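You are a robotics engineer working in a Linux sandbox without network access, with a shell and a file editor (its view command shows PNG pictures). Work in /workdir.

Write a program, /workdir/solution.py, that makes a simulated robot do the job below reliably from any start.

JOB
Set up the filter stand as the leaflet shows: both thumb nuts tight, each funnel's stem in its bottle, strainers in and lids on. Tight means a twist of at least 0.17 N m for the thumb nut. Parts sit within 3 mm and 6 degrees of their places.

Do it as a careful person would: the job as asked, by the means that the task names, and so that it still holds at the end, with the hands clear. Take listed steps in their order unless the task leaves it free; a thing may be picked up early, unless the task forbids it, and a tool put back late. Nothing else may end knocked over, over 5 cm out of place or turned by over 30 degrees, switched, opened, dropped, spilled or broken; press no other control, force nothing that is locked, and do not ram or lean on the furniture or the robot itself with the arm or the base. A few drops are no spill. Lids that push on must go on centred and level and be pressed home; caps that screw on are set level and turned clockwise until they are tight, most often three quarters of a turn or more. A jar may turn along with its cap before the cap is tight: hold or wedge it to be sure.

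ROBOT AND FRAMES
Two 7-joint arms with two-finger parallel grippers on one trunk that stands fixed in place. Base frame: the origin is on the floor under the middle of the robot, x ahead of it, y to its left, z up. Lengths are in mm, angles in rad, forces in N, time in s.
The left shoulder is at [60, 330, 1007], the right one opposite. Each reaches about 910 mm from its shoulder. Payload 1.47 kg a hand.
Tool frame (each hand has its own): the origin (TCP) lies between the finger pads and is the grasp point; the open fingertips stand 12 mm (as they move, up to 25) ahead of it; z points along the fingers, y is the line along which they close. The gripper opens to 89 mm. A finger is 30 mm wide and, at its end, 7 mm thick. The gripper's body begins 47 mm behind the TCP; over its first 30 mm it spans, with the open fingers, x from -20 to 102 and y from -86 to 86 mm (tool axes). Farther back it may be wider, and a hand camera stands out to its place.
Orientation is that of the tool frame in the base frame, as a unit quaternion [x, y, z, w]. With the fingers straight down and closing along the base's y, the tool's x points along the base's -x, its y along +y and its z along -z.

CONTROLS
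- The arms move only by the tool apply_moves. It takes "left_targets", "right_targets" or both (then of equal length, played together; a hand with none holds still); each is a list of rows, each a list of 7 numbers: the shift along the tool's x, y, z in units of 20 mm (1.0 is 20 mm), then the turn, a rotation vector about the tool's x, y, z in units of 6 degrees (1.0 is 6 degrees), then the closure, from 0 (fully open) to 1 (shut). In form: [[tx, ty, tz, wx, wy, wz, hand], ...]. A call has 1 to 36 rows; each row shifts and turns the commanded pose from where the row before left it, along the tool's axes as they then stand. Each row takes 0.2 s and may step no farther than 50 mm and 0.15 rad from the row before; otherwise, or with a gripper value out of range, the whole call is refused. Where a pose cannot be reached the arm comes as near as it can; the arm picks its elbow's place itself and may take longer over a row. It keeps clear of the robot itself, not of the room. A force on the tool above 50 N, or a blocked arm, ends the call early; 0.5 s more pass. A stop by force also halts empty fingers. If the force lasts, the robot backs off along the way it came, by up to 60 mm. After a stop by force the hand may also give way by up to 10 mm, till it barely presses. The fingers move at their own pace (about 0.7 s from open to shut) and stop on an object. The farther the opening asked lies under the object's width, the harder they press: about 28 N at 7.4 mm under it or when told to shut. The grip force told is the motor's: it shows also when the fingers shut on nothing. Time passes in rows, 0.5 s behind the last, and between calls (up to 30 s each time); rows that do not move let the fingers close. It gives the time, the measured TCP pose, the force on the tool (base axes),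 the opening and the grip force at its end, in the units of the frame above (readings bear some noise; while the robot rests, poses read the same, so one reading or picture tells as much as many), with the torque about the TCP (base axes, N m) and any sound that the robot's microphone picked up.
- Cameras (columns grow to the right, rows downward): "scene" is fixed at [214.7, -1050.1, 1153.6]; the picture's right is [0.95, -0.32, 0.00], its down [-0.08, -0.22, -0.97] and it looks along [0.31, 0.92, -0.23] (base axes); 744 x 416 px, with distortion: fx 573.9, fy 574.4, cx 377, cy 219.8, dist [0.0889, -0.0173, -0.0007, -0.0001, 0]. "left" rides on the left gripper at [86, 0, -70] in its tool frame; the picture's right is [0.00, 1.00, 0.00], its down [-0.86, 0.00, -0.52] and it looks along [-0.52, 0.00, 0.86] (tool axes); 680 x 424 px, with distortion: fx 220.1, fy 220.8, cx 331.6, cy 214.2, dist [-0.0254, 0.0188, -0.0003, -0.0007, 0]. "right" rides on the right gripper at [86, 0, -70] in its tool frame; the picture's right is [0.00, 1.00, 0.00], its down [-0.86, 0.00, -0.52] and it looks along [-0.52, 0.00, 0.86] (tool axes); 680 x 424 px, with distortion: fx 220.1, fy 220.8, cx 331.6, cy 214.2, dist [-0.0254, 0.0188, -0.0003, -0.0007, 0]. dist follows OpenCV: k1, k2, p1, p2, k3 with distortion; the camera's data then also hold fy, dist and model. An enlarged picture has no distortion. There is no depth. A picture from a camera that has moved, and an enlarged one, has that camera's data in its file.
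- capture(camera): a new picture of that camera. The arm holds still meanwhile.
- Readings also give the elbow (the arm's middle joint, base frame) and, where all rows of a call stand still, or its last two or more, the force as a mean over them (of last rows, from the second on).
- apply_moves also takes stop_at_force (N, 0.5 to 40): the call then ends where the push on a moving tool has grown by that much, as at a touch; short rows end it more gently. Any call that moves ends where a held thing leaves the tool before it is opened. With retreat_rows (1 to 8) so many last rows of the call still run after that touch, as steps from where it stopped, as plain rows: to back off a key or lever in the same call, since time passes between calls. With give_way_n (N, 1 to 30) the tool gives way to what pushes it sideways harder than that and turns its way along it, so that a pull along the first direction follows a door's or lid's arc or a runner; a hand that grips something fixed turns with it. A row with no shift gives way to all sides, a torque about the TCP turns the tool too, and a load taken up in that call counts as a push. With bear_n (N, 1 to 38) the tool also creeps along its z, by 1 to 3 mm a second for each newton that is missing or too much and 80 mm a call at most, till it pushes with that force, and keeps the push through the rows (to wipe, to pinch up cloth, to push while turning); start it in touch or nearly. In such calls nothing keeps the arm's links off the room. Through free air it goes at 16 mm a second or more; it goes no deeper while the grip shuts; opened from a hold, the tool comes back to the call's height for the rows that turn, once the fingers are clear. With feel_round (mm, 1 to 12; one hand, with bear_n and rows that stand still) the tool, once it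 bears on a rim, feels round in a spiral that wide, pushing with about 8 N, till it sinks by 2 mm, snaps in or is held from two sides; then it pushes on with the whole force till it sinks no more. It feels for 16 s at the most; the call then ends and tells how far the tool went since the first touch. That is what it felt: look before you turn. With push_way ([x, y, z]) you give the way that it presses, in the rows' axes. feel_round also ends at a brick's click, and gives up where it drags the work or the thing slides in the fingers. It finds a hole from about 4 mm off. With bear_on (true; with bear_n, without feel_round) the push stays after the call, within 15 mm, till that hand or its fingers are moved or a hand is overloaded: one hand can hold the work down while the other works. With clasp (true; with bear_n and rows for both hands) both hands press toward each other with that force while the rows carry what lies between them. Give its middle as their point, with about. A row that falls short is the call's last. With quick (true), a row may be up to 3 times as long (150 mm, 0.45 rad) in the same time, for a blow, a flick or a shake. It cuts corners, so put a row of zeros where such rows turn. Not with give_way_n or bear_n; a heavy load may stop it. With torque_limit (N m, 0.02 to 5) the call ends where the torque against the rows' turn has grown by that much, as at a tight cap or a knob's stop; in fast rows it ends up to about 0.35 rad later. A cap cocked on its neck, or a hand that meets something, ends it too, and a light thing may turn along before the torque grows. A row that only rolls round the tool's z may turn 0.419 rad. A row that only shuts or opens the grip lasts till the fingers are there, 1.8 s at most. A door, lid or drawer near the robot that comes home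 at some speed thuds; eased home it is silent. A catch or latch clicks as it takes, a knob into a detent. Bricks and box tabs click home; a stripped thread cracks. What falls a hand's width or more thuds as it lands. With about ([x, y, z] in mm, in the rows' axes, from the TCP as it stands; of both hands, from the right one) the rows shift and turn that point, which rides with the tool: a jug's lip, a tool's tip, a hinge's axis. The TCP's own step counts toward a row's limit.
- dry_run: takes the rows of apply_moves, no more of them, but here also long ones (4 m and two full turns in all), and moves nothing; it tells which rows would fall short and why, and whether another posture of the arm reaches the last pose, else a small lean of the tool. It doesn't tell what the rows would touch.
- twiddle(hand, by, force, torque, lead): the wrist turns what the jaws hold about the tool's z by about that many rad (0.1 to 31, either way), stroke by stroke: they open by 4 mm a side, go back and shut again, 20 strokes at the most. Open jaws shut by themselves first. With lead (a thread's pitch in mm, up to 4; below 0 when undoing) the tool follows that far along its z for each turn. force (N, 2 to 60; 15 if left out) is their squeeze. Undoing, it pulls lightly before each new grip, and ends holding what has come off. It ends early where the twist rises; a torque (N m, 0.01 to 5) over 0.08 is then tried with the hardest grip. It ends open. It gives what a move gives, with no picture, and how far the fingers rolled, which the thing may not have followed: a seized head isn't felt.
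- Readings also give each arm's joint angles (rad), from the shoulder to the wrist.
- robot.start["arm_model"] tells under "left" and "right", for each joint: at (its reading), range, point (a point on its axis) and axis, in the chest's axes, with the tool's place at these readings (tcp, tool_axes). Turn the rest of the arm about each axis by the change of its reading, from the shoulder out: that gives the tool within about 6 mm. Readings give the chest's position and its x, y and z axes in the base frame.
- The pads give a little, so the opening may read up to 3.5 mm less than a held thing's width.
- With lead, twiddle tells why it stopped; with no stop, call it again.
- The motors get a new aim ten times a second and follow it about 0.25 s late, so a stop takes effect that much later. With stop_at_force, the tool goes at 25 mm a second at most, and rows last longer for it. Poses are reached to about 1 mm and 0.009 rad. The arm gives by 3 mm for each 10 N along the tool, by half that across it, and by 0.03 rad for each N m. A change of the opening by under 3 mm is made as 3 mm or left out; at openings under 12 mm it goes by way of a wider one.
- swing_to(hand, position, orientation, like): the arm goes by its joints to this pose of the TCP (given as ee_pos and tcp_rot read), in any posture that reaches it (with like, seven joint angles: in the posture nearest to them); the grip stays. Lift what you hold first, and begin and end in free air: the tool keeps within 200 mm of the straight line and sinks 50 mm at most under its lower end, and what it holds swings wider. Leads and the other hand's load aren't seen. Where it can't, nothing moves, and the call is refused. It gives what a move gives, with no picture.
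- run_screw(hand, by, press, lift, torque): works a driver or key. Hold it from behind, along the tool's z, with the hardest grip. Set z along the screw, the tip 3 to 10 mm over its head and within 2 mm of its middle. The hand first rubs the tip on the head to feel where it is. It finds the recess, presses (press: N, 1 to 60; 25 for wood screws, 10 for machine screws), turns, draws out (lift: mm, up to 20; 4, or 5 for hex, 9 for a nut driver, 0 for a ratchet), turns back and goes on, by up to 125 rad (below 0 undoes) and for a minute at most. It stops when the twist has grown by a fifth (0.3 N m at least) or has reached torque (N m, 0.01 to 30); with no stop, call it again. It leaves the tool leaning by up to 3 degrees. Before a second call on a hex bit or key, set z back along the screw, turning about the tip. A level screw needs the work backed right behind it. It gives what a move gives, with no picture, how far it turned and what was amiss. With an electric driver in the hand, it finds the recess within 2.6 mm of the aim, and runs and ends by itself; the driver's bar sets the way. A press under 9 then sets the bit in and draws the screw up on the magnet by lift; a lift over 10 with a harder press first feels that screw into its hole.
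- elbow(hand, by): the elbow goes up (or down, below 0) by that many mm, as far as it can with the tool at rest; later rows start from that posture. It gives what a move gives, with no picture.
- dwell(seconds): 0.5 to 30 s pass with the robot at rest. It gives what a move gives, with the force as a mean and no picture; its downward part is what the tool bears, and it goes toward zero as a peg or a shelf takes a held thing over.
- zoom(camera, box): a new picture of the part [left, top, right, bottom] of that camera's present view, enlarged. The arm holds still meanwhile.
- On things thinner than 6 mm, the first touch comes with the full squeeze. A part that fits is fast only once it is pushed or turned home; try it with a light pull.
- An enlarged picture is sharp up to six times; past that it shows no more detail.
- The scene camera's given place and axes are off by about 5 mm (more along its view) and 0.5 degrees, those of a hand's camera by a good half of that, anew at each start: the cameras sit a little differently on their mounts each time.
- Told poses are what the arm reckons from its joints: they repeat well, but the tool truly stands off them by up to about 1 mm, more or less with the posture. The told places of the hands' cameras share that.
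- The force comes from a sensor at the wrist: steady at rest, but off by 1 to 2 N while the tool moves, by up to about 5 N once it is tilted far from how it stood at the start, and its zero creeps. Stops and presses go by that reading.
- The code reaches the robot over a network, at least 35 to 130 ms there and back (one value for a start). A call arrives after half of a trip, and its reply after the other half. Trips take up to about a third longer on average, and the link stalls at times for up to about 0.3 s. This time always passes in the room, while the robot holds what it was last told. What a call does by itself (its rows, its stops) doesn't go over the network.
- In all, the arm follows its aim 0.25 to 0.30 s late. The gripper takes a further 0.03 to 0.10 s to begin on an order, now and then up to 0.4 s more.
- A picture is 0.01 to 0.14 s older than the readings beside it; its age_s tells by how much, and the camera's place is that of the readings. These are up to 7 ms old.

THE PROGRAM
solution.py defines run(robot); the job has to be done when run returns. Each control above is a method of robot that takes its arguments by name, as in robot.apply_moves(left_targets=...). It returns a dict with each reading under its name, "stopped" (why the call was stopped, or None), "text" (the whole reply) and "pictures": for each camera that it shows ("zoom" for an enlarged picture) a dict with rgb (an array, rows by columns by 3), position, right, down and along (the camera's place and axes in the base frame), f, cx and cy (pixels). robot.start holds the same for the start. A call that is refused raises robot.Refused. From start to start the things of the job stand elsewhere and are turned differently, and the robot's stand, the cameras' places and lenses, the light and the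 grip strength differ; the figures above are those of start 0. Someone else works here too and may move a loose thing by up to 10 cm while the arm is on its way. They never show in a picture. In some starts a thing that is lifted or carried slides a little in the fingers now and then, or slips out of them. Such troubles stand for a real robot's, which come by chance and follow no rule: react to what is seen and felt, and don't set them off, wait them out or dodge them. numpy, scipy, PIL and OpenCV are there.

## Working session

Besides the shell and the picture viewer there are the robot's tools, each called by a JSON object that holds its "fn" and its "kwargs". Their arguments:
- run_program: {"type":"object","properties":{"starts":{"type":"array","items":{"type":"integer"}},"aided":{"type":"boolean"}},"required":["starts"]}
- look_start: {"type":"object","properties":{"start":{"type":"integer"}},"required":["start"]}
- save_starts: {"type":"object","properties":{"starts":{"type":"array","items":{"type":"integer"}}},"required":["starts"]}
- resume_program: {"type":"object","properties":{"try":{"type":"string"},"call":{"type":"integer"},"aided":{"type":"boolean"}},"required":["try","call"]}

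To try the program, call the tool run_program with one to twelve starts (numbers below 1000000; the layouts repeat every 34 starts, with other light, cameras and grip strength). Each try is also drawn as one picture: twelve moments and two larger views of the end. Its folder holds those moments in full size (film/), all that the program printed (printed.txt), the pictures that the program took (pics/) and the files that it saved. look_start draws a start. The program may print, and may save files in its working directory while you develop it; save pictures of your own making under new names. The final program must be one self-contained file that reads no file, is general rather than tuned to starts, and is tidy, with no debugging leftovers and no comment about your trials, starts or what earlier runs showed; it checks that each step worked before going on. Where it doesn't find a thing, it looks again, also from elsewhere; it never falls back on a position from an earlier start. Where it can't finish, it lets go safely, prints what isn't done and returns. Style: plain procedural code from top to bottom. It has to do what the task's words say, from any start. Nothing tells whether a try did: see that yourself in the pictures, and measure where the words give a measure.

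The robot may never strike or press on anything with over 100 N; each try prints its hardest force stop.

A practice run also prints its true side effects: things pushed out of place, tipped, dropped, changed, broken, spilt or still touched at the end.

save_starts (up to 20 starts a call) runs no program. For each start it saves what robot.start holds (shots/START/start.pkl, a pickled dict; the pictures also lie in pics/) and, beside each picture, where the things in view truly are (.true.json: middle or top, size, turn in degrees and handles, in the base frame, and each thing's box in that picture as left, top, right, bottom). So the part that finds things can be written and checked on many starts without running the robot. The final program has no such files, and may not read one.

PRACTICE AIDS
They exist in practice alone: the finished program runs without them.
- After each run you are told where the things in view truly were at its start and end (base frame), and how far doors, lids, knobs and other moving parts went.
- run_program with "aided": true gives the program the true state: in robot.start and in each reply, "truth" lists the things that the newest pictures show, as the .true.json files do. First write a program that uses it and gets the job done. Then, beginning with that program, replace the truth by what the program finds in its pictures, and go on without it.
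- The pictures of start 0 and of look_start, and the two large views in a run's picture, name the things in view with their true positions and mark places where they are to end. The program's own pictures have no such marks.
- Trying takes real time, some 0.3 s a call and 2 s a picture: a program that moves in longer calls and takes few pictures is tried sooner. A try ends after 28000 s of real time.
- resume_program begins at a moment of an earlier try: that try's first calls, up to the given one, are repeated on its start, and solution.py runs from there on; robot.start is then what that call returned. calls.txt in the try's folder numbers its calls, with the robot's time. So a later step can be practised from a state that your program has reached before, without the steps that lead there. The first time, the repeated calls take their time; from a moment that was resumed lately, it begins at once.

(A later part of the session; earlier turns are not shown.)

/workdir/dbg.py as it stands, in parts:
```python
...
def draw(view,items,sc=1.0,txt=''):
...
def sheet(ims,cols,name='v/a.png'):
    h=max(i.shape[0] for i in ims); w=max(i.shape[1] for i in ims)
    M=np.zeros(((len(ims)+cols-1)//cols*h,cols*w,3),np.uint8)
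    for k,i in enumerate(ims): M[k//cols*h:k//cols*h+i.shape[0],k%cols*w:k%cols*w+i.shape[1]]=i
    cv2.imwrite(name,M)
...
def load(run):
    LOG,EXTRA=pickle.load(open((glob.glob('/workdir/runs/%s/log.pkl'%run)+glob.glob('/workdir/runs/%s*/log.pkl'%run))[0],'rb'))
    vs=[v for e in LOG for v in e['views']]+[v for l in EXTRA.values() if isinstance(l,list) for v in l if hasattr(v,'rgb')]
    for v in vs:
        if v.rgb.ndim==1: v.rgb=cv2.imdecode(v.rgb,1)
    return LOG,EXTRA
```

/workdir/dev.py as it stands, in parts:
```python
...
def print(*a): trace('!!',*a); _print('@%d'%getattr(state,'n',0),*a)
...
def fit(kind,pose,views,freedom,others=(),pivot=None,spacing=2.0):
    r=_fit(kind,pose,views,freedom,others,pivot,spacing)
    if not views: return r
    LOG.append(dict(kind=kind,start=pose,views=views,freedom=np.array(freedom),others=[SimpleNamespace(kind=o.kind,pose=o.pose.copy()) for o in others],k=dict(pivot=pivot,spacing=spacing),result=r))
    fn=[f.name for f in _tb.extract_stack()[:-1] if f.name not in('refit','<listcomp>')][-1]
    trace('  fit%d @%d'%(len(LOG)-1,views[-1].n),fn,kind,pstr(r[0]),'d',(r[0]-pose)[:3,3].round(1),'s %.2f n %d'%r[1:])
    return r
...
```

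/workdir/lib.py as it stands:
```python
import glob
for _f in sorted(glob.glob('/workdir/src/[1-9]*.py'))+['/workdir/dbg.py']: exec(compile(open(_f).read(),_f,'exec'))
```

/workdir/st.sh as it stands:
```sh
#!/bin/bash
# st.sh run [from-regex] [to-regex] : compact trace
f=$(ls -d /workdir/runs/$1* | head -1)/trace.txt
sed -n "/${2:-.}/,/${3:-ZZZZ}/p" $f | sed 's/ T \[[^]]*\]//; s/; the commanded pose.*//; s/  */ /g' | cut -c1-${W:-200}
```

```bash
cd /workdir && cat > /tmp/m.py <<'EOF'
from lib import *
ims=[]
for run,ids in (('017_start6',(116,117)),('017_start1',(123,)),('017_start0',(119,))):
    LOG,_=load(run)
    for a in ids:
        e=LOG[a]; ims.append(draw(e['views'][-1],[(e['kind'],e['start' if a==117 else 'result'][0 if a!=117 else slice(None)],e['others'])],0.8,'%s %s %s %.2f'%(run,a,e['kind'],e['result'][1])))
sheet(ims,2)
EOF
cp /tmp/m.py m.py; python3 m.py; W=220 ./st.sh 017_start0 "#515" "#520"; W=200 ./st.sh 017_start1 "#440" "#452";  W=200 ./st.sh 017_start4 "===== bridge" "#140"; W=200 ./st.sh 017_start7 "#40" "#70"
```

```text
 #515 1084s settle r 2 [460.3, 232.3, 778.6] F [0.5, 1.5, -0.1] w 30.4 0.1 Ey -144 J [ 0.7 0.9 0.3 1.3 -0.3 0.8 -0.2] 
 #516 1086s set_opening r 4 [460.4, 232.8, 778.5] F [0.5, 1.2, -0.1] w 14.0 21.1 Ey -143 J [ 0.7 0.9 0.3 1.3 -0.3 0.8 -0.2] 
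 #517 1087s mount r 3 [460.3, 232.4, 796.2] F [0.0, 0.9, -0.3] w 14.0 21.5 Ey -147 J [ 0.7 0.9 0.3 1.3 -0.2 0.9 -0.2] 
 #518 1088s travel r 18 [460.7, 232.2, 869.8] F [0.6, 1.4, -0.2] w 14.0 20.6 Ey -156 J [ 0.7 0.8 0.3 1.2 -0.2 1. -0.3] ['right hand out of reach, approached as far as the arm can: row 3 (row 3: the arm would meet the oth
 fit117 @519 look_in_hand lid [460.82 233.71 832.32] r[-0.28 0.53 0.06] d [-0.1 0.3 1. ] s 0.60 n 274
 fit118 @519 look_in_hand lid [460.79 233.75 832.38] r[-0.18 0.89 0. ] d [-0.2 0.4 1.1] s 0.61 n 268
 inhand [ 0.58 -0.05 -0.94] [ 0.38 -0.32 -0. ]
 fit119 @520 look_at_seat strainer [632.85 -6.34 877.58] r[ 1.11 0.84 -39.07] d [0. 0. 0.] s 0.00 n 0
 fit120 @520 look_at_seat strainer [632.85 -6.34 877.58] r[ 1.11 0.84 -39.07] d [0. 0. 0.] s 0.00 n 0
!! With a lid: the place for the lid is not seen.
 #521 1090s travel r 2 [461.2, 233.6, 859.1] F [0.2, 1.3, 0.0] w 14.0 21.5 Ey -155 J [ 0.7 0.8 0.3 1.3 -0.2 1. -0.3] 
 #522 1097s free_hands r 28 [460.8, 234.1, 778.2] F [0.5, 1.1, 0.8] w 14.0 21.0 Ey -142 J [ 0.7 0.9 0.3 1.3 -0.3 0.8 -0.2] 
 #523 1098s let_go r 2 [461.0, 235.3, 778.2] F [0.3, 1.2, 0.6] w 14.0 21.8 Ey -142 J [ 0.7 0.9 0.3 1.3 -0.3 0.8 -0.2] 
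 #524 1100s set_opening r 3 [461.0, 235.3, 778.2] F [0.3, 1.3, 0.3] w 22.8 0.1 Ey -142 J [ 0.7 0.9 0.3 1.3 -0.3 0.8 -0.2] 
 #525 1101s let_go r 4 [460.6, 234.9, 799.5] F [0.5, 0.8, 0.4] w 22.8 0.1 Ey -145 J [ 0.7 0.9 0.3 1.3 -0.2 0.9 -0.2] 
 grip right tilt 8 along 0 head 75 66 0.6s
 #526 1103s travel r 2 [461.0, 235.1, 820.0] F [0.1, 1.1, 0.4] w 29.6 0.0 Ey -148 J [ 0.7 0.9 0.3 1.3 -0.2 0.9 -0.3] 
 fit121 @527 seen_loose lid [460.96 236.48 740.72] r[-0.21 0.44 0.05] d [-0. 0.8 0. ] s 0.49 n 322
 #528 1104s grip r 2 [461.4, 235.6, 800.6] F [0.4, 1.4, -0.2] w 29.6 0.1 Ey -145 J [ 0.7 0.9 0.3 1.3 -0.2 0.9 -0.3] 
 #529 1106s grip r 6 [460.9, 235.2, 778.6] F [0.1, 1.4, 0.2] w 29.6 0.1 Ey -140 J [ 0.7 0.9 0.3 1.3 -0.2 0.9 -0.2] 
 fit122 @530 seen_loose lid [460.89 236.93 740.72] r[-0.21 0.44 0.05] d [-0.1 0.5 0. ] s 0.45 n 248
 #531 1108s set_opening r 4 [460.8, 235.3, 779.0] F [0.5, 1.4, 0.3] w 14.0 20.0 Ey -141 J [ 0.7 0.9 0.3 1.3 -0.3 0.9 -0.2] 
 #532 1110s mount r 3 [460.7, 235.4, 796.7] F [0.1, 1.3, 0.1] w 14.0 20.0 Ey -143 J [ 0.7 0.9 0.3 1.3 -0.2 0.9 -0.2] 
 #533 1111s travel r 18 [460.2, 234.7, 866.5] F [-0.1, 1.4, -0.2] w 14.0 20.0 Ey -154 J [ 0.7 0.8 0.3 1.2 -0.2 1. -0.3] ['right hand out of reach, approached as far as the arm can: row 3 (row 3: the arm would meet the ot
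 fit123 @534 look_in_hand lid [460.45 235.85 827.74] r[-0.24 0.59 0.07] d [ 0. -0.4 -0.5] s 0.61 n 270
 fit124 @534 look_in_hand lid [460.44 235.85 827.74] r[-0.22 0.63 0.06] d [-0. -0.4 -0.5] s 0.61 n 270
 inhand [-0.43 0.13 0.42] [ 0.06 0.02 -0. ]
 fit125 @535 look_at_seat strainer [632.85 -6.34 877.58] r[ 1.11 0.84 -39.07] d [0. 0. 0.] s 0.00 n 0
 fit126 @535 look_at_seat strainer [632.85 -6.34 877.58] r[ 1.11 0.84 -39.07] d [0. 0. 0.] s 0.00 n 0
!! With a lid: the place for the lid is not seen.
 #536 1113s travel r 2 [460.7, 235.6, 859.3] F [-0.1, 1.0, -0.1] w 14.0 20.0 Ey -152 J [ 0.7 0.8 0.3 1.2 -0.2 1. -0.3] 
 #537 1120s free_hands r 28 [461.2, 236.3, 778.9] F [-0.4, 1.2, 3.7] w 14.0 20.9 Ey -141 J [ 0.7 0.9 0.3 1.3 -0.3 0.8 -0.2] 
 #538 1121s let_go r 2 [461.2, 236.3, 778.9] F [0.0, 1.9, 2.8] w 14.0 19.9 Ey -141 J [ 0.7 0.9 0.3 1.3 -0.3 0.8 -0.2] 
 #539 1123s set_opening r 3 [461.4, 236.7, 778.0] F [0.0, 1.7, -0.1] w 22.8 0.1 Ey -139 J [ 0.7 0.9 0.3 1.3 -0.3 0.8 -0.2] 
 #540 1124s let_go r 4 [461.5, 236.9, 799.9] F [0.4, 1.1, 0.0] w 22.8 0.0 Ey -144 J [ 0.7 0.9 0.3 1.3 -0.2 0.9 -0.2] 
 grip right tilt 8 along 0 head 75 66 0.6s
 #541 1126s travel r 2 [461.7, 236.9, 819.1] F [-0.1, 1.7, 0.2] w 29.6 0.1 Ey -149 J [ 0.7 0.9 0.3 1.3 -0.2 0.9 -0.3] 
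 fit127 @542 seen_loose lid [461.44 237.64 740.15] r[0.22 0.36 0.13] d [-0.2 -0.1 0. ] s 0.59 n 316
 #543 1128s grip r 2 [461.2, 236.5, 799.9] F [0.2, 1.2, 0.3] w 29.6 0.0 Ey -145 J [ 0.7 0.9 0.3 1.3 -0.2 0.9 -0.3] 
 #544 1130s grip r 6 [461.6, 236.9, 778.6] F [0.0, 1.6, 0.4] w 29.6 0.0 Ey -141 J [ 0.7 0.9 0.3 1.3 -0.2 0.8 -0.3] 
 fit128 @545 seen_loose lid [461.34 237.67 740.15] r[0.22 0.36 0.13] d [-0.1 0. 0. ] s 0.54 n 238
 #546 1133s set_opening r 4 [461.5, 236.9, 778.8] F [0.0, 1.6, 0.5] w 14.0 20.2 Ey -141 J [ 0.7 0.9 0.3 1.3 -0.2 0.8 -0.3] 
 #547 1134s mount r 3 [461.1, 236.6, 796.8] F [-0.2, 1.5, -0.2] w 14.0 20.1 Ey -143 J [ 0.7 0.9 0.3 1.3 -0.2 0.9 -0.3] 
 #548 1135s travel r 18 [460.8, 236.2, 866.7] F [0.1, 1.7, 0.0] w 14.0 20.6 Ey -153 J [ 0.7 0.8 0.3 1.2 -0.2 1. -0.3] ['right hand out of reach, approached as far as the arm can: row 3 (row 3: the arm would meet the othe
 fit129 @549 look_in_hand lid [460.86 236.82 828.38] r[-0.26 0.49 0.13] d [ 0.3 -0.1 0.3] s 0.62 n 270
 fit130 @549 look_in_hand lid [460.91 236.79 828.37] r[-0.38 0.04 0.14] d [ 0.3 -0.1 0.3] s 0.61 n 278
 inhand [ 0.21 0.24 -0.29] [-0.06 -0.41 -0. ]
 fit131 @550 look_at_seat strainer [632.85 -6.34 877.58] r[ 1.11 0.84 -39.07] d [0. 0. 0.] s 0.00 n 0
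 fit132 @550 look_at_seat strainer [632.85 -6.34 877.58] r[ 1.11 0.84 -39.07] d [0. 0. 0.] s 0.00 n 0
!! With a lid: the place for the lid is not seen.
 #551 1137s travel r 2 [462.5, 236.7, 859.7] F [-0.1, 1.3, 0.1] w 14.0 20.5 Ey -153 J [ 0.7 0.8 0.3 1.2 -0.2 1. -0.3] 
 #552 1144s free_hands r 28 [461.6, 238.0, 779.1] F [-0.4, 1.0, 2.2] w 14.0 20.9 Ey -140 J [ 0.7 0.9 0.3 1.3 -0.2 0.8 -0.3] 
 #553 1145s let_go r 2 [462.0, 238.7, 778.9] F [0.3, 1.1, 1.2] w 14.0 19.9 Ey -139 J [ 0.7 0.9 0.3 1.3 -0.2 0.9 -0.3] 
 #554 1146s set_opening r 3 [461.9, 238.8, 778.9] F [0.0, 1.3, 0.3] w 22.8 0.0 Ey -139 J [ 0.7 0.9 0.3 1.3 -0.2 0.9 -0.3] 
 #555 1148s let_go r 4 [461.8, 238.8, 800.6] F [0.1, 1.6, -0.2] w 22.8 0.1 Ey -142 J [ 0.7 0.9 0.3 1.3 -0.2 0.9 -0.3] 
 grip right tilt 8 along 0 head 75 66 0.6s
 #556 1150s travel r 2 [461.5, 237.9, 819.3] F [0.1, 1.5, 0.2] w 29.6 0.0 Ey -146 J [ 0.7 0.9 0.3 1.3 -0.2 0.9 -0.3] 
 fit133 @557 seen_loose lid [461.79 240. 740.78] r[-0.28 0.33 0.12] d [0. 1.4 0. ] s 0.48 n 320
 #558 1151s grip r 2 [460.9, 238.9, 800.7] F [0.3, 1.7, 0.3] w 29.6 0.0 Ey -142 J [ 0.7 0.9 0.3 1.2 -0.2 0.9 -0.3] 
 #559 1153s grip r 6 [462.5, 239.2, 779.3] F [0.5, 1.2, 0.2] w 29.6 0.0 Ey -138 J [ 0.7 0.9 0.3 1.2 -0.2 0.9 -0.2] 
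 fit134 @560 seen_loose lid [461.73 240.28 740.78] r[-0.28 0.33 0.12] d [-0.1 0.3 0. ] s 0.41 n 242
 #561 1154s settle r 2 [462.5, 239.2, 779.5] F [0.5, 1.3, 0.2] w 29.6 0.0 Ey -138 J [ 0.7 0.9 0.3 1.2 -0.2 0.9 -0.2] 
 #562 1156s settle r 2 [461.5, 239.7, 779.6] F [0.7, 1.8, 0.0] w 29.6 0.0 Ey -137 J [ 0.7 0.9 0.3 1.2 -0.2 0.9 -0.2] 
 #563 1158s set_opening r 4 [461.6, 239.7, 779.7] F [0.5, 1.8, 0.4] w 14.0 19.4 Ey -137 J [ 0.7 0.9 0.3 1.2 -0.3 0.9 -0.2] 
 #564 1159s mount r 3 [461.6, 240.0, 796.7] F [0.2, 1.6, -0.2] w 14.0 20.3 Ey -139 J [ 0.7 0.9 0.3 1.2 -0.2 0.9 -0.2] 
 #565 1160s travel r 18 [462.0, 239.4, 861.7] F [0.3, 1.0, 0.3] w 14.0 20.5 Ey -148 J [ 0.7 0.8 0.3 1.2 -0.2 1. -0.3] ['right hand out of reach, approached as far as the arm can: row 3 (row 3: the arm would meet the othe
 fit135 @566 look_in_hand lid [461.19 239.58 822.88] r[-0.16 0.82 0.18] d [-0.8 -0.4 0.1] s 0.62 n 268
 fit136 @566 look_in_hand lid [461.16 239.6 822.9 ] r[-0.09 1.02 0.12] d [-0.9 -0.3 0.1] s 0.62 n 270
 inhand [-0.59 -0.52 -0.19] [ 0.43 0.08 -0. ]
 fit137 @567 look_at_seat strainer [632.85 -6.34 877.58] r[ 1.11 0.84 -39.07] d [0. 0. 0.] s 0.00 n 0
 fit138 @567 look_at_seat strainer [632.85 -6.34 877.58] r[ 1.11 0.84 -39.07] d [0. 0. 0.] s 0.00 n 0
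!! With a lid: the place for the lid is not seen.
 #568 1162s travel r 2 [461.6, 239.7, 860.2] F [0.2, 1.9, -0.1] w 14.0 19.9 Ey -148 J [ 0.7 0.8 0.3 1.2 -0.2 1. -0.3] 
 #569 1168s free_hands r 28 [461.7, 240.3, 779.6] F [0.3, 1.9, 2.4] w 14.0 19.3 Ey -137 J [ 0.7 0.9 0.3 1.3 -0.2 0.9 -0.2] 
 #570 1170s let_go r 2 [460.6, 240.3, 779.4] F [0.2, 1.3, 1.3] w 14.0 19.6 Ey -138 J [ 0.7 0.9 0.3 1.3 -0.2 0.9 -0.2] 
 #571 1171s set_opening r 3 [461.8, 240.8, 779.8] F [0.5, 1.6, 0.2] w 22.8 0.1 Ey -139 J [ 0.7 0.9 0.3 1.3 -0.2 0.8 -0.2] 
 #572 1173s let_go r 4 [460.9, 240.8, 800.6] F [0.0, 1.6, 0.3] w 22.8 0.1 Ey -142 J [ 0.7 0.9 0.3 1.3 -0.2 0.9 -0.2] 
 grip right tilt 8 along 0 head 75 66 0.6s
 #573 1174s travel r 2 [461.5, 239.6, 819.7] F [0.2, 1.5, 0.3] w 29.6 0.1 Ey -145 J [ 0.7 0.9 0.3 1.2 -0.2 0.9 -0.3] 
 fit139 @574 seen_loose lid [461.12 242.01 740.78] r[0.23 0.69 0.18] d [0.1 1.3 0. ] s 0.46 n 320
 #575 1176s grip r 2 [461.3, 240.4, 800.0] F [0.3, 1.7, -0.1] w 29.6 0.1 Ey -142 J [ 0.7 0.9 0.3 1.2 -0.2 0.9 -0.3] 
 #576 1178s grip r 6 [461.3, 240.6, 779.5] F [0.1, 1.5, 0.4] w 29.6 0.1 Ey -138 J [ 0.7 0.9 0.3 1.2 -0.2 0.9 -0.3] 
 fit140 @577 seen_loose lid [460.69 242.14 740.78] r[0.23 0.69 0.18] d [-0.4 0.1 0. ] s 0.45 n 248
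 #578 1180s set_opening r 4 [461.0, 240.4, 779.5] F [0.2, 1.8, 0.1] w 14.0 20.0 Ey -138 J [ 0.7 0.9 0.3 1.3 -0.2 0.9 -0.3] 
 #579 1181s mount r 3 [461.2, 241.0, 796.9] F [0.3, 1.6, 0.0] w 14.0 20.2 Ey -141 J [ 0.7 0.9 0.3 1.2 -0.2 0.9 -0.3] 
 #580 1183s travel r 18 [461.9, 240.4, 864.2] F [0.2, 1.7, -0.4] w 14.0 19.8 Ey -149 J [ 0.7 0.8 0.3 1.2 -0.2 1. -0.3] ['right hand out of reach, approached as far as the arm can: row 3 (row 3: the arm would meet the oth
 fit141 @581 look_in_hand lid [461.78 241.37 824.91] r[-0.15 0.5 0.15] d [-0.1 -0.6 -0.6] s 0.62 n 268
 fit142 @581 look_in_hand lid [461.8 241.32 824.85] r[-0.24 0.4 0.18] d [-0.1 -0.7 -0.6] s 0.62 n 266
 inhand [-0.6 -0.01 0.49] [-0.18 -0.25 0. ]
 fit143 @582 look_at_seat strainer [632.85 -6.34 877.58] r[ 1.11 0.84 -39.07] d [0. 0. 0.] s 0.00 n 0
 fit144 @582 look_at_seat strainer [632.85 -6.34 877.58] r[ 1.11 0.84 -39.07] d [0. 0. 0.] s 0.00 n 0
!! With a lid: the place for the lid is not seen.
 #583 1185s travel r 2 [461.0, 240.7, 859.6] F [0.1, 1.8, 0.1] w 14.0 19.5 Ey -150 J [ 0.7 0.8 0.3 1.2 -0.2 1. -0.3] 
 #584 1191s free_hands r 28 [460.2, 241.1, 779.3] F [0.0, 1.5, 2.7] w 14.0 20.0 Ey -139 J [ 0.7 0.9 0.3 1.3 -0.2 0.9 -0.3] 
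 #585 1192s let_go r 2 [459.5, 241.4, 779.4] F [0.9, 1.8, 2.7] w 14.0 20.5 Ey -137 J [ 0.7 0.9 0.3 1.3 -0.2 0.9 -0.3] 
 #586 1194s set_opening r 3 [458.7, 242.0, 778.9] F [0.1, 1.7, 0.0] w 22.8 0.0 Ey -137 J [ 0.7 0.9 0.3 1.3 -0.2 0.9 -0.3] 
 #587 1195s let_go r 4 [458.6, 241.6, 800.0] F [0.4, 1.7, -0.4] w 22.8 0.1 Ey -142 J [ 0.7 0.9 0.3 1.3 -0.2 0.9 -0.3] 
!! Stopped: a lid could not be put in its place. Not done: lid, lid.
 #588 1197s travel r 29 [459.1, 241.8, 863.2] F [0.3, 1.4, -0.1] w 22.8 0.1 Ey -150 J [ 0.7 0.8 0.3 1.2 -0.2 1. -0.3] ['right hand out of reach, approached as far as the arm can: row 3 (row 3: the arm would meet the othe
 #440 974s let_go r 3 [709.4, -64.3, 950.8] F [-0.3, -0.9, -0.6] w 62.7 0.0 Ey -240 J [ 0.4 0.6 -0. 1.3 -0.1 1. 0.4] 
 #441 976s sits_well r 2 [709.6, -63.3, 970.8] F [-0.3, -0.7, -0.4] w 62.7 0.2 Ey -240 J [ 0.4 0.6 -0. 1.2 -0.1 1. 0.4] 
 fit84 @442 sits_well funnel [710.44 -63.28 836.5 ] r[ 0. 0. -72.22] d [-0.1 -0.6 0. ] s 0.40 n 728
 fit85 @442 sits_well funnel [711.26 -62.64 836.9 ] r[ 0.75 -0.11 -72.22] d [0.8 0. 0.4] s 0.40 n 726
===== funnel 1 @442
 grip right tilt 8 along 0 head 60 -11 0.3s
 #443 980s travel r 16 [489.6, 221.4, 905.8] F [-0.3, -0.8, -0.7] w 70.0 0.0 Ey -156 J [ 0.8 0.8 0.2 1.2 -0.2 1.1 0. ] ['right hand out of reach, approached as far as the arm can: row 13 (row 13: the 
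 fit86 @444 seen_loose funnel [470.47 246.15 740. ] r[0. 0. 0.] d [-0.2 -1.9 0. ] s 0.39 n 728
 #445 981s grip r 4 [489.6, 221.3, 904.7] F [-0.4, -0.8, -0.5] w 70.0 0.1 Ey -156 J [ 0.8 0.8 0.2 1.2 -0.2 1.1 0. ] ['right hand out of reach, approached as far as the arm can: row 1 (row 1: the arm w
 #446 982s grip r 17 [488.6, 222.3, 903.3] F [-0.5, -0.7, -0.7] w 70.0 0.0 Ey -156 J [ 0.8 0.8 0.2 1.2 -0.2 1.1 0. ] ['right hand out of reach, approached as far as the arm can: row 1 (row 1: the arm 
 fit87 @447 seen_loose funnel [470.49 246.55 740. ] r[0. 0. 0.] d [0. 0.4 0. ] s 0.38 n 728
 #448 984s settle r 4 [488.8, 222.2, 903.8] F [-0.4, -0.8, -0.6] w 70.0 0.0 Ey -156 J [ 0.8 0.8 0.2 1.2 -0.2 1.1 0. ] ['right hand out of reach, approached as far as the arm can: row 1 (row 1: the arm
 #449 984s settle r 4 [488.8, 222.2, 903.8] F [-0.4, -0.8, -0.6] w 70.0 0.1 Ey -156 J [ 0.8 0.8 0.2 1.2 -0.2 1.1 0. ] ['right hand out of reach, approached as far as the arm can: row 1 (row 1: the arm
 #450 986s settle r 4 [488.8, 222.3, 903.8] F [-0.3, -0.8, -0.4] w 70.0 0.0 Ey -156 J [ 0.8 0.8 0.2 1.2 -0.2 1.1 0. ] ['right hand out of reach, approached as far as the arm can: row 1 (row 1: the arm
 #451 988s set_opening r 4 [488.8, 222.3, 903.8] F [-0.4, -0.8, -0.5] w 44.9 0.1 Ey -156 J [ 0.8 0.8 0.2 1.2 -0.2 1.1 0. ] 
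!! With a funnel: the fingers did not shut on the funnel.
 #452 989s set_opening r 2 [488.8, 222.2, 903.8] F [-0.3, -0.9, -0.5] w 50.8 0.0 Ey -156 J [ 0.8 0.8 0.2 1.2 -0.2 1.1 0. ] 
===== bridge 1 @121
 grip right tilt 0 along 0 head 91 86 0.1s
 #122 167s travel r 12 [436.8, -53.4, 801.6] F [0.2, 0.1, 0.2] w 74.5 0.2 Ey -276 J [ 0.3 0.3 0.3 2.3 -0.2 0.6 -0.8] 
 fit54 @123 seen_loose bridge [436.13 -50.85 743.82] r[ 0.12 -1.76 91.37] d [-1.1 2.5 1. ] s 0.28 n 1440
 #124 168s grip r 2 [435.5, -51.2, 783.3] F [-0.1, 0.2, 0.1] w 74.5 0.1 Ey -273 J [ 0.3 0.3 0.3 2.3 -0.2 0.6 -0.8] 
 #125 170s grip r 5 [435.2, -51.3, 767.4] F [0.1, 0.2, 0.1] w 74.5 0.1 Ey -269 J [ 0.3 0.3 0.3 2.3 -0.2 0.5 -0.8] 
 fit55 @126 seen_loose bridge [435.72 -49.94 743.64] r[-0.09 -1.49 91.29] d [-0.4 0.9 -0.2] s 0.27 n 1346
 #127 171s settle r 2 [435.8, -50.3, 766.4] F [0.1, 0.2, 0.0] w 74.5 0.1 Ey -268 J [ 0.3 0.3 0.3 2.3 -0.2 0.5 -0.8] 
 #128 173s set_opening r 4 [435.7, -50.0, 767.2] F [-0.6, 1.1, 1.4] w 58.3 20.3 Ey -268 J [ 0.3 0.3 0.3 2.3 -0.2 0.5 -0.8] 
 #129 174s mount r 3 [435.4, -50.6, 784.3] F [0.0, 0.2, -0.9] w 58.3 19.9 Ey -273 J [ 0.3 0.3 0.3 2.3 -0.2 0.6 -0.8] 
 #130 178s travel r 15 [668.3, -38.4, 964.5] F [0.0, 0.1, -0.8] w 58.0 18.8 Ey -236 J [ 0.3 0.8 0.3 0.9 -0.2 1.5 -1. ] 
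 fit56 @131 look_in_hand bridge [666.69 -40.38 941.83] r[-1.62 1.88 85.42] d [-1.7 -1.6 0.9] s 0.18 n 1314
 fit57 @131 look_in_hand bridge [666.68 -40.33 940.93] r[ 1.96 3.46 85.44] d [-1.7 -1.5 -0. ] s 0.21 n 1260
!! With a bridge: the bridge is not seen in the fingers.
 #132 182s travel r 13 [434.8, -50.1, 847.4] F [-0.1, 0.0, -1.1] w 58.0 19.4 Ey -285 J [ 0.3 0.2 0.4 2.2 -0.1 0.7 -0.9] 
 #133 188s free_hands r 28 [436.4, -50.8, 768.2] F [-0.7, -0.3, 2.3] w 58.0 18.7 Ey -270 J [ 0.3 0.3 0.3 2.3 -0.2 0.5 -0.8] 
 #134 189s let_go r 2 [437.2, -52.2, 768.8] F [-0.1, 0.2, -0.9] w 58.0 19.1 Ey -271 J [ 0.3 0.3 0.3 2.3 -0.2 0.5 -0.8] 
 #135 190s set_opening r 3 [437.3, -52.1, 768.8] F [0.0, 0.1, 0.1] w 67.3 0.0 Ey -271 J [ 0.3 0.3 0.3 2.3 -0.2 0.5 -0.8] 
 #136 192s let_go r 3 [437.1, -51.9, 785.4] F [0.1, 0.3, 0.1] w 67.3 0.1 Ey -274 J [ 0.3 0.3 0.3 2.3 -0.2 0.6 -0.8] 
 grip right tilt 0 along 0 head 91 86 0.1s
 #137 193s travel r 2 [436.8, -51.5, 803.0] F [0.1, 0.2, 0.0] w 74.5 0.0 Ey -278 J [ 0.3 0.3 0.3 2.3 -0.2 0.6 -0.8] 
 fit58 @138 seen_loose bridge [439.95 -53.82 744.47] r[ 4.32 -1.09 91.07] d [ 3.2 -3. -0.2] s 0.26 n 1432
 #139 194s grip r 2 [440.4, -55.5, 783.5] F [0.1, 0.1, -0.2] w 74.5 0.0 Ey -279 J [ 0.2 0.3 0.4 2.3 -0.1 0.6 -0.9] 
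 #140 196s grip r 5 [440.8, -55.1, 767.1] F [0.0, -0.3, 0.0] w 74.5 0.1 Ey -276 J [ 0.2 0.4 0.4 2.2 -0.1 0.6 -0.9] 
```

View /workdir/v/a.png

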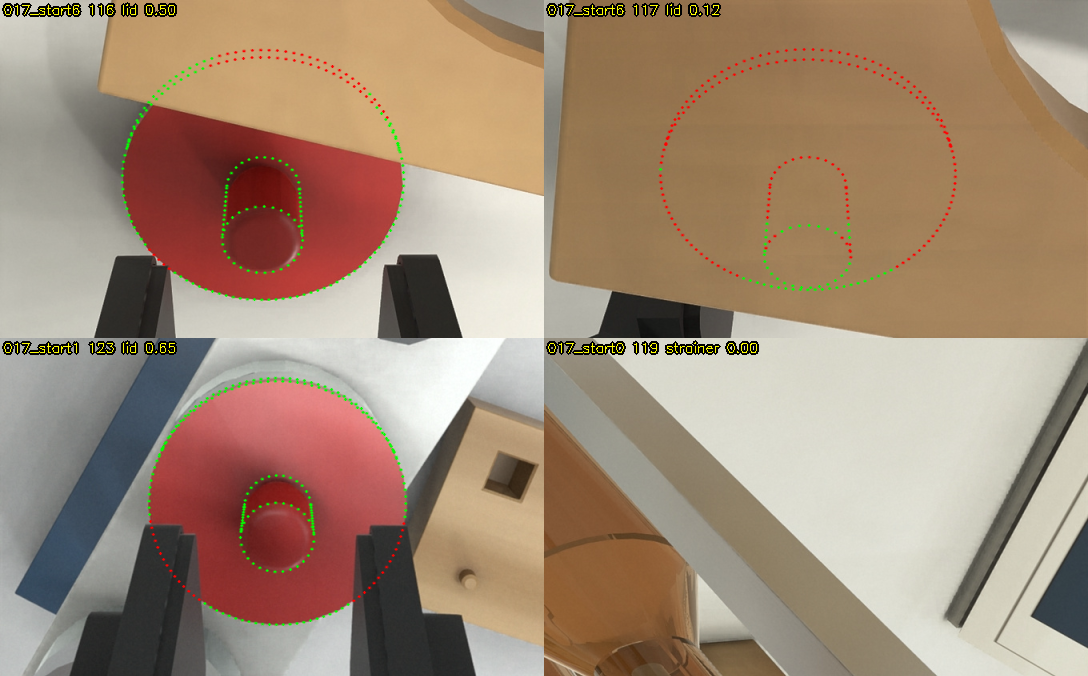

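```bash
cd /workdir && W=170 ./st.sh 017_start7 "===== bottle" "===== post" | grep -v "fit.*look_down\|calibrate" | head -60; for r in runs/017*; do echo $r $(grep -c "out of reach" $r/trace.txt) $(grep -c "search_for\|fit.* find" $r/trace.txt); done; grep -h "out of reach" runs/017*/trace.txt | sed 's/.*\] \[/[/' | cut -c1-150 | sed 's/[0-9]\+/N/g' | sort | uniq -c
```

```text
===== bottle -1 @41
 grip right tilt 24 along 0 head 30 23 0.5s
 #42 52s travel r 18 [787.2, -140.9, 884.2] F [0.3, -0.4, 0.2] w 64.0 0.0 Ey -294 J [ 0.1 0.8 0.2 1.3 0. 0.7 -0.3] 
 fit24 @43 seen_loose bottle [ 789.29 -138.99 740. ] r[0. 0. 0.] d [-0.5 -0.2 0. ] s 0.72 n 554
 #44 53s grip r 2 [786.9, -140.5, 865.0] F [0.2, -0.5, 0.0] w 64.0 0.0 Ey -293 J [ 0.1 0.8 0.2 1.3 -0. 0.6 -0.3] 
 #45 56s grip r 13 [787.5, -140.9, 805.3] F [0.0, -0.6, 0.3] w 64.0 0.0 Ey -290 J [ 0.1 0.9 0.2 1.3 -0. 0.5 -0.3] 
 fit25 @46 seen_loose bottle [ 789.13 -139.05 740. ] r[0. 0. 0.] d [-0.2 -0.1 0. ] s 0.52 n 512
 #47 57s settle r 2 [787.5, -140.9, 805.4] F [-0.1, -0.5, 0.3] w 64.0 0.0 Ey -290 J [ 0.1 0.9 0.2 1.3 -0. 0.5 -0.3] 
 #48 58s settle r 2 [786.5, -140.0, 805.6] F [0.0, -0.6, 0.3] w 64.0 0.0 Ey -290 J [ 0.1 0.9 0.2 1.3 -0. 0.5 -0.3] 
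 #49 60s set_opening r 4 [786.6, -140.1, 805.8] F [-0.2, -0.6, 0.3] w 46.8 19.3 Ey -290 J [ 0.1 0.9 0.2 1.3 -0. 0.5 -0.3] 
 #50 61s mount r 3 [786.5, -140.2, 823.1] F [-0.1, -0.4, -0.7] w 46.8 18.3 Ey -291 J [ 0.1 0.9 0.2 1.3 -0. 0.6 -0.3] 
 #51 62s travel r 14 [786.6, -140.3, 913.1] F [0.1, -0.3, 0.0] w 38.4 0.1 Ey -293 J [ 0.1 0.8 0.2 1.2 -0. 0.7 -0.3] ['stopped in row 4 (right hand): the held thing left t
!! With a bottle: the bottle is out of the fingers.
 #52 64s set_opening r 2 [786.8, -140.4, 913.6] F [0.2, -0.5, 0.4] w 45.1 0.0 Ey -293 J [ 0.1 0.8 0.2 1.2 -0. 0.7 -0.3] 
 #53 66s free_hands r 7 [786.3, -140.2, 972.7] F [0.3, -0.3, 0.2] w 45.1 0.0 Ey -293 J [ 0.1 0.7 0.2 1.1 -0. 0.9 -0.3] 
 grip right tilt 24 along 0 head 15 23 0.3s
 #54 67s travel r 3 [785.7, -139.5, 991.1] F [0.0, -0.4, 0.6] w 64.5 0.0 Ey -277 J [ 0.2 0.7 0.1 1.1 -0.1 0.9 0. ] 
 fit26 @55 seen_loose bottle [ 791.97 -135.66 847.3 ] r[-0. -0. 0.] d [3. 3.3 0. ] s 0.17 n 548
 #56 69s travel r 7 [629.8, -89.5, 1061.0] F [0.1, -1.0, 0.4] w 88.8 0.0 Ey -295 J [ 0.4 0.1 0.1 1.8 -0.2 0.7 0.3] 
 #59 72s travel r 9 [630.8, -310.2, 1059.5] F [0.0, -0.4, 0.3] w 88.8 0.0 Ey -329 J [ 0.2 -0. -0.1 2. -0. 0.7 0. ] 
 fit27 @61 find bottle [ 776.89 -130.06 740. ] r[0. 0. 0.] d [-0.1 -0.1 0. ] s 0.46 n 1653
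 fit28 @58 find bottle [ 560.09 -197.14 740. ] r[0. 0. 0.] d [-2.4 0.4 0. ] s 0.10 n 834
 fit29 @61 find bottle [ 545.24 -177.41 740. ] r[0. 0. 0.] d [0.7 2.1 0. ] s 0.06 n 585
 fit30 @61 find bottle [ 578.37 -169.69 740. ] r[0. 0. 0.] d [ 0.9 -2.2 0. ] s 0.05 n 807
 fit31 @58 find bottle [756.94 130.2 740. ] r[0. 0. 0.] d [-0.6 0.7 0. ] s 0.07 n 1023
 grip right tilt 24 along 0 head 30 23 0.3s
 #62 76s travel r 12 [774.3, -131.6, 883.8] F [0.2, -0.6, 0.4] w 64.0 0.0 Ey -280 J [ 0.2 0.8 0.1 1.3 0.1 0.6 -0.4] 
 fit32 @63 seen_loose bottle [ 776.31 -130.92 740. ] r[0. 0. 0.] d [-0.6 -0.9 0. ] s 0.67 n 554
 #64 77s grip r 2 [773.2, -132.2, 864.5] F [0.0, -0.6, 0.4] w 64.0 0.1 Ey -279 J [ 0.2 0.8 0.1 1.4 0.1 0.6 -0.4] 
 #65 80s grip r 13 [773.8, -132.2, 804.4] F [0.3, -0.5, 0.5] w 64.0 0.0 Ey -277 J [ 0.2 0.9 0.1 1.4 0.1 0.5 -0.4] 
 fit33 @66 seen_loose bottle [ 775.99 -130.97 740. ] r[0. 0. 0.] d [-0.3 -0.1 0. ] s 0.43 n 514
 #67 82s set_opening r 4 [773.8, -132.2, 804.3] F [0.2, -0.4, 0.6] w 47.2 18.9 Ey -277 J [ 0.2 0.9 0.1 1.4 0.1 0.5 -0.4] 
 #68 83s mount r 3 [774.1, -132.3, 822.2] F [-0.1, -0.4, -0.7] w 47.2 18.5 Ey -278 J [ 0.2 0.8 0.1 1.4 0.1 0.5 -0.4] 
 #69 86s travel r 14 [728.9, 12.0, 854.2] F [-0.1, -0.5, -0.7] w 47.2 18.6 Ey -213 J [ 0.5 0.8 -0. 1.3 -0. 0.6 0.1] 
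 fit34 @70 look_in_hand bottle [731.88 13.22 791.08] r[-0.02 -0.15 -6.65] d [0.7 0.2 1.2] s 0.64 n 494
 fit35 @70 look_in_hand bottle [731.88 13.22 791.09] r[-0.02 -0.14 -6.63] d [0.7 0.2 1.2] s 0.64 n 494
 inhand [ 1.02 0.03 -0.84] [-0.04 0.12 -0. ]
 fit36 @71 look_at_seat base [708.59 40.91 740. ] r[ 0. 0. 128.11] d [-0.3 -0.4 0. ] s 0.64 n 486
 fit37 @71 look_at_seat base [708.6 40.92 740. ] r[ 0. 0. 128.1] d [-0.3 -0.4 0. ] s 0.64 n 486
 #72 88s settle r 2 [728.3, 11.3, 830.1] F [0.1, -0.7, -0.4] w 47.2 19.1 Ey -210 J [ 0.5 0.9 -0. 1.3 -0. 0.5 0.1] 
 #73 90s insert r 8 [728.2, 11.3, 822.1] F [0.1, -1.1, 5.5] w 47.2 19.4 Ey -208 J [ 0.5 0.9 -0. 1.3 -0. 0.5 0.1] 
 depth [ 0.61 -0.02 0.99]
 #74 91s let_go r 2 [728.3, 11.4, 822.1] F [0.1, -0.5, 0.7] w 47.2 18.9 Ey -208 J [ 0.5 0.9 -0. 1.3 -0. 0.5 0.1] 
 #75 92s set_opening r 3 [728.4, 11.4, 822.1] F [0.0, -0.6, 0.5] w 56.7 0.2 Ey -208 J [ 0.5 0.9 -0. 1.3 -0. 0.5 0.1] 
 #76 94s let_go r 7 [728.4, 11.4, 882.5] F [-0.1, -0.4, 0.2] w 56.7 0.1 Ey -216 J [ 0.5 0.8 -0. 1.3 -0. 0.6 0.1] 
 #77 95s sits_well r 2 [728.6, 11.6, 902.7] F [-0.1, -0.5, 0.5] w 56.7 0.2 Ey -217 J [ 0.5 0.8 -0. 1.3 -0. 0.7 0.1] 
 fit38 @78 sits_well bottle [731.17 12.88 758. ] r[ 0. 0. -6.66] d [-0.3 0.3 0. ] s 0.64 n 526
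 fit39 @78 sits_well bottle [731.59 13.17 758.78] r[ 0.2 -0.22 -6.66] d [0.2 0.6 0.8] s 0.73 n 510
===== bottle 1 @78
 grip left tilt 16 along 0 head -30 -52 0.4s
 #79 100s travel r 22 [417.7, -469.7, 1099.9] F [-0.1, -0.4, 0.4] w 56.7 0.1 Ey -357 J [ 0.1 -0.3 -0.4 2. -0.1 1.5 -0.2] 
 #80 102s travel l 7 [465.6, 143.5, 1030.8] F [0.1, -0.2, 0.0] w 64.0 0.0 Ey 251 J [-0.7 -0.3 1. 2.1 0.3 1.2 0. ] 
 #81 104s swivel l 0 [465.2, 143.1, 1030.5] F [0.1, -0.3, 0.2] w 64.0 0.2 Ey 298 J [-0.2 -0.2 0.6 2.1 0.1 1.2 0.2] 
 #82 105s swivel l 0 [465.8, 143.4, 1031.1] F [0.0, -0.6, -0.2] w 64.0 0.0 Ey 321 J [ 0.2 -0.2 0.2 2.1 0. 1.2 0.3] 
 #83 107s travel l 9 [512.4, -65.8, 939.2] F [-0.3, -0.3, -0.2] w 64.0 0.1 Ey 252 J [ 0.4 0.3 0.3 1.8 -0.2 0.9 0.5] 
 #84 108s swivel l 0 [512.7, -65.3, 939.0] F [0.0, -0.1, 0.1] w 64.0 0.0 Ey 234 J [ 0.7 0.3 0. 1.8 -0.1 0.9 0.4] 
 #85 110s swivel l 0 [512.5, -65.6, 939.0] F [0.1, -0.2, -0.2] w 64.0 0.1 Ey 216 J [ 1. 0.3 -0.3 1.8 0. 0.9 0.3] 
 #86 111s travel l 6 [542.2, -195.8, 883.3] F [-0.1, -0.3, -0.2] w 64.0 0.1 Ey 138 J [ 1. 0.7 -0.2 1.3 0.1 0.8 0.3] 
 fit40 @87 seen_loose bottle [ 543.36 -198.23 740. ] r[0. 0. 0.] d [-0.7 -1.2 0. ] s 0.68 n 544
 #88 112s grip l 2 [542.1, -197.5, 864.1] F [-0.1, -0.2, -0.1] w 64.0 0.1 Ey 134 J [ 1. 0.8 -0.2 1.3 0.1 0.8 0.3] 
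runs/017_start0 7 23
runs/017_start1 6 22
runs/017_start2 0 22
runs/017_start3 0 24
runs/017_start4 0 22
runs/017_start6 0 20
runs/017_start7 0 27
runs/017_start8 0 56
     13 ['right hand out of reach, approached as far as the arm can: row N (row N: the arm would meet the other arm; short by N.N mm and N.N rad)']
```

```bash
cd /workdir && grep -h "inhand" runs/017*/trace.txt | awk '{print}' | python3 -c "
import sys,re
for l in sys.stdin:
    v=[float(x) for x in re.findall(r'-?\d+\.?\d*(?:e-?\d+)?',l)]
    if max(abs(x) for x in v[:3])>3 or max(abs(x) for x in v[3:])>3: print(l.strip())
"; for r in runs/017*; do echo $r; grep "=====\|depth\|stopped in" $r/trace.txt | awk '/=====/{printf "\n%s:",$2} /stopped in/{printf "x"} /depth/{printf " %s%s %s %s",$2,$3,$4,$5}' | tr '\n' ';' | cut -c1-600; echo; done
```

```text
inhand [-0.58  0.06 -0.92] [-0.42  5.33  0.01]
inhand [ 3.15 -1.94 -0.92] [-0.33 -0.   -0.1 ]
inhand [-0.3   1.72 -3.87] [14.12 -0.19  0.25]
runs/017_start0
;bottle: [0.560.31 0.27] ;bottle: [0.850.29 0.37] ;post: [0.21 0.39 -1.02];post: [0.21 0.2 -0.54];bridge: [0.90.79 0.74] ;nut: [0.40.53 8.45] ;nut: [1.0.26 8.29] ;funnel: [0.06 -1.56 -0.37];funnel: [1.02 -0.29 1.47];strainer: [0.53 -0.33 -1.11];strainer:xxx [-0.480.05 -1.06] ;lid:

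runs/017_start1
;bottle: [0.80.17 0.35] ;bottle: [0.35 0.28 -0.04];post: [0.4 -0.01 -1.1;post: [0.090.81 0.12] ;bridge: [0.04 0.19 -0.14];nut: [-0.10.1 7.75] ;nut: [0.590.19 8. ];funnel: [0.05 1.35 -0.44];funnel: [-0.96-0.5 -0.19] ;strainer: [0.57 0.13 -1.75];strainer:x [1.19 0.49 -1.85];lid: [0.33 -0.09 -1.83] [0.15 0.11 -1.7 [0.2 -0.35 -2.07] [0.29 -0.24 -2.51] [-0.330.23 -2.22] 

runs/017_start2
;bottle: [1.79 -0.81 0.36];bottle:x [-0.350.3 0.07] ;post: [0.38 -0.64 0.08];post:xx [-0.511.05 0.16] ;bridge: [0.56 -0.35 0.6;nut: [0.52 -0.13 8.17];nut: [0.460.34 8.31] ;funnel: [0.87 -0.75 0.34];funnel: [0.28 -0.02 0.8;strainer: [1.02 -0.27 -1.92];strainer: [1.16 -0.49 -1.46];lid: [0.11 -0.03 -1.75];lid: [0.5 -0.05 -2.3

runs/017_start3
;bottle: [0.69 -0.06 0.58];bottle: [0.830.28 0.35] ;post: [2. -0.94 1.29];post:xx [-0.07-0.62 -0.77] ;bridge: [0.5 -0.66 0.75];nut: [1.46 -0.39 8.59];nut: [0.820.75 8.52] ;funnel: [0.450.28 0.88] ;funnel: [0.47 -0.7 0.83];strainer:

runs/017_start4
;bottle: [0.51 0.21 -0.45];bottle:x [-0.37-0.34 -0.14] ;post: [1.07 0.66 -0.22];post: [0.490.58 0.1 ];bridge: [0.120.19 0.31] ;nut: [0.51 -0.11 8.28];nut: [0.290.19 7.95] 

runs/017_start6
;bottle: [-0.99-0.06 -1.12] ;bottle: [0.63 -0.58 -1.37];post: [-0.170.48 -1.35] ;post: [0.21 0.5 -1.9;bridge: [0.9 -0.2 0.39];nut: [0.050.35 7.56] ;nut: [0.38 -0.38 8.26];funnel: [-0.31-0.94 0.29] ;funnel: [0.36 -0.89 0.29];strainer: [0.25 -0.26 -1.95];strainer: [0.76 -0.49 -0.99];lid: [0.68 0.17 -2.12];lid:

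runs/017_start7
;bottle:x [0.61 -0.02 0.99];bottle: [1.18 -0.24 0.76];post: [0.35 -0.5 -0.11];post: [0.40. 0.17] ;bridge: [0.4 -0.17 0.41];nut: [0.50.45 9.65] 

runs/017_start8
;bottle: [-0.170.38 -0.41] ;bottle: [0.69 0.78 -0.3;post:
```

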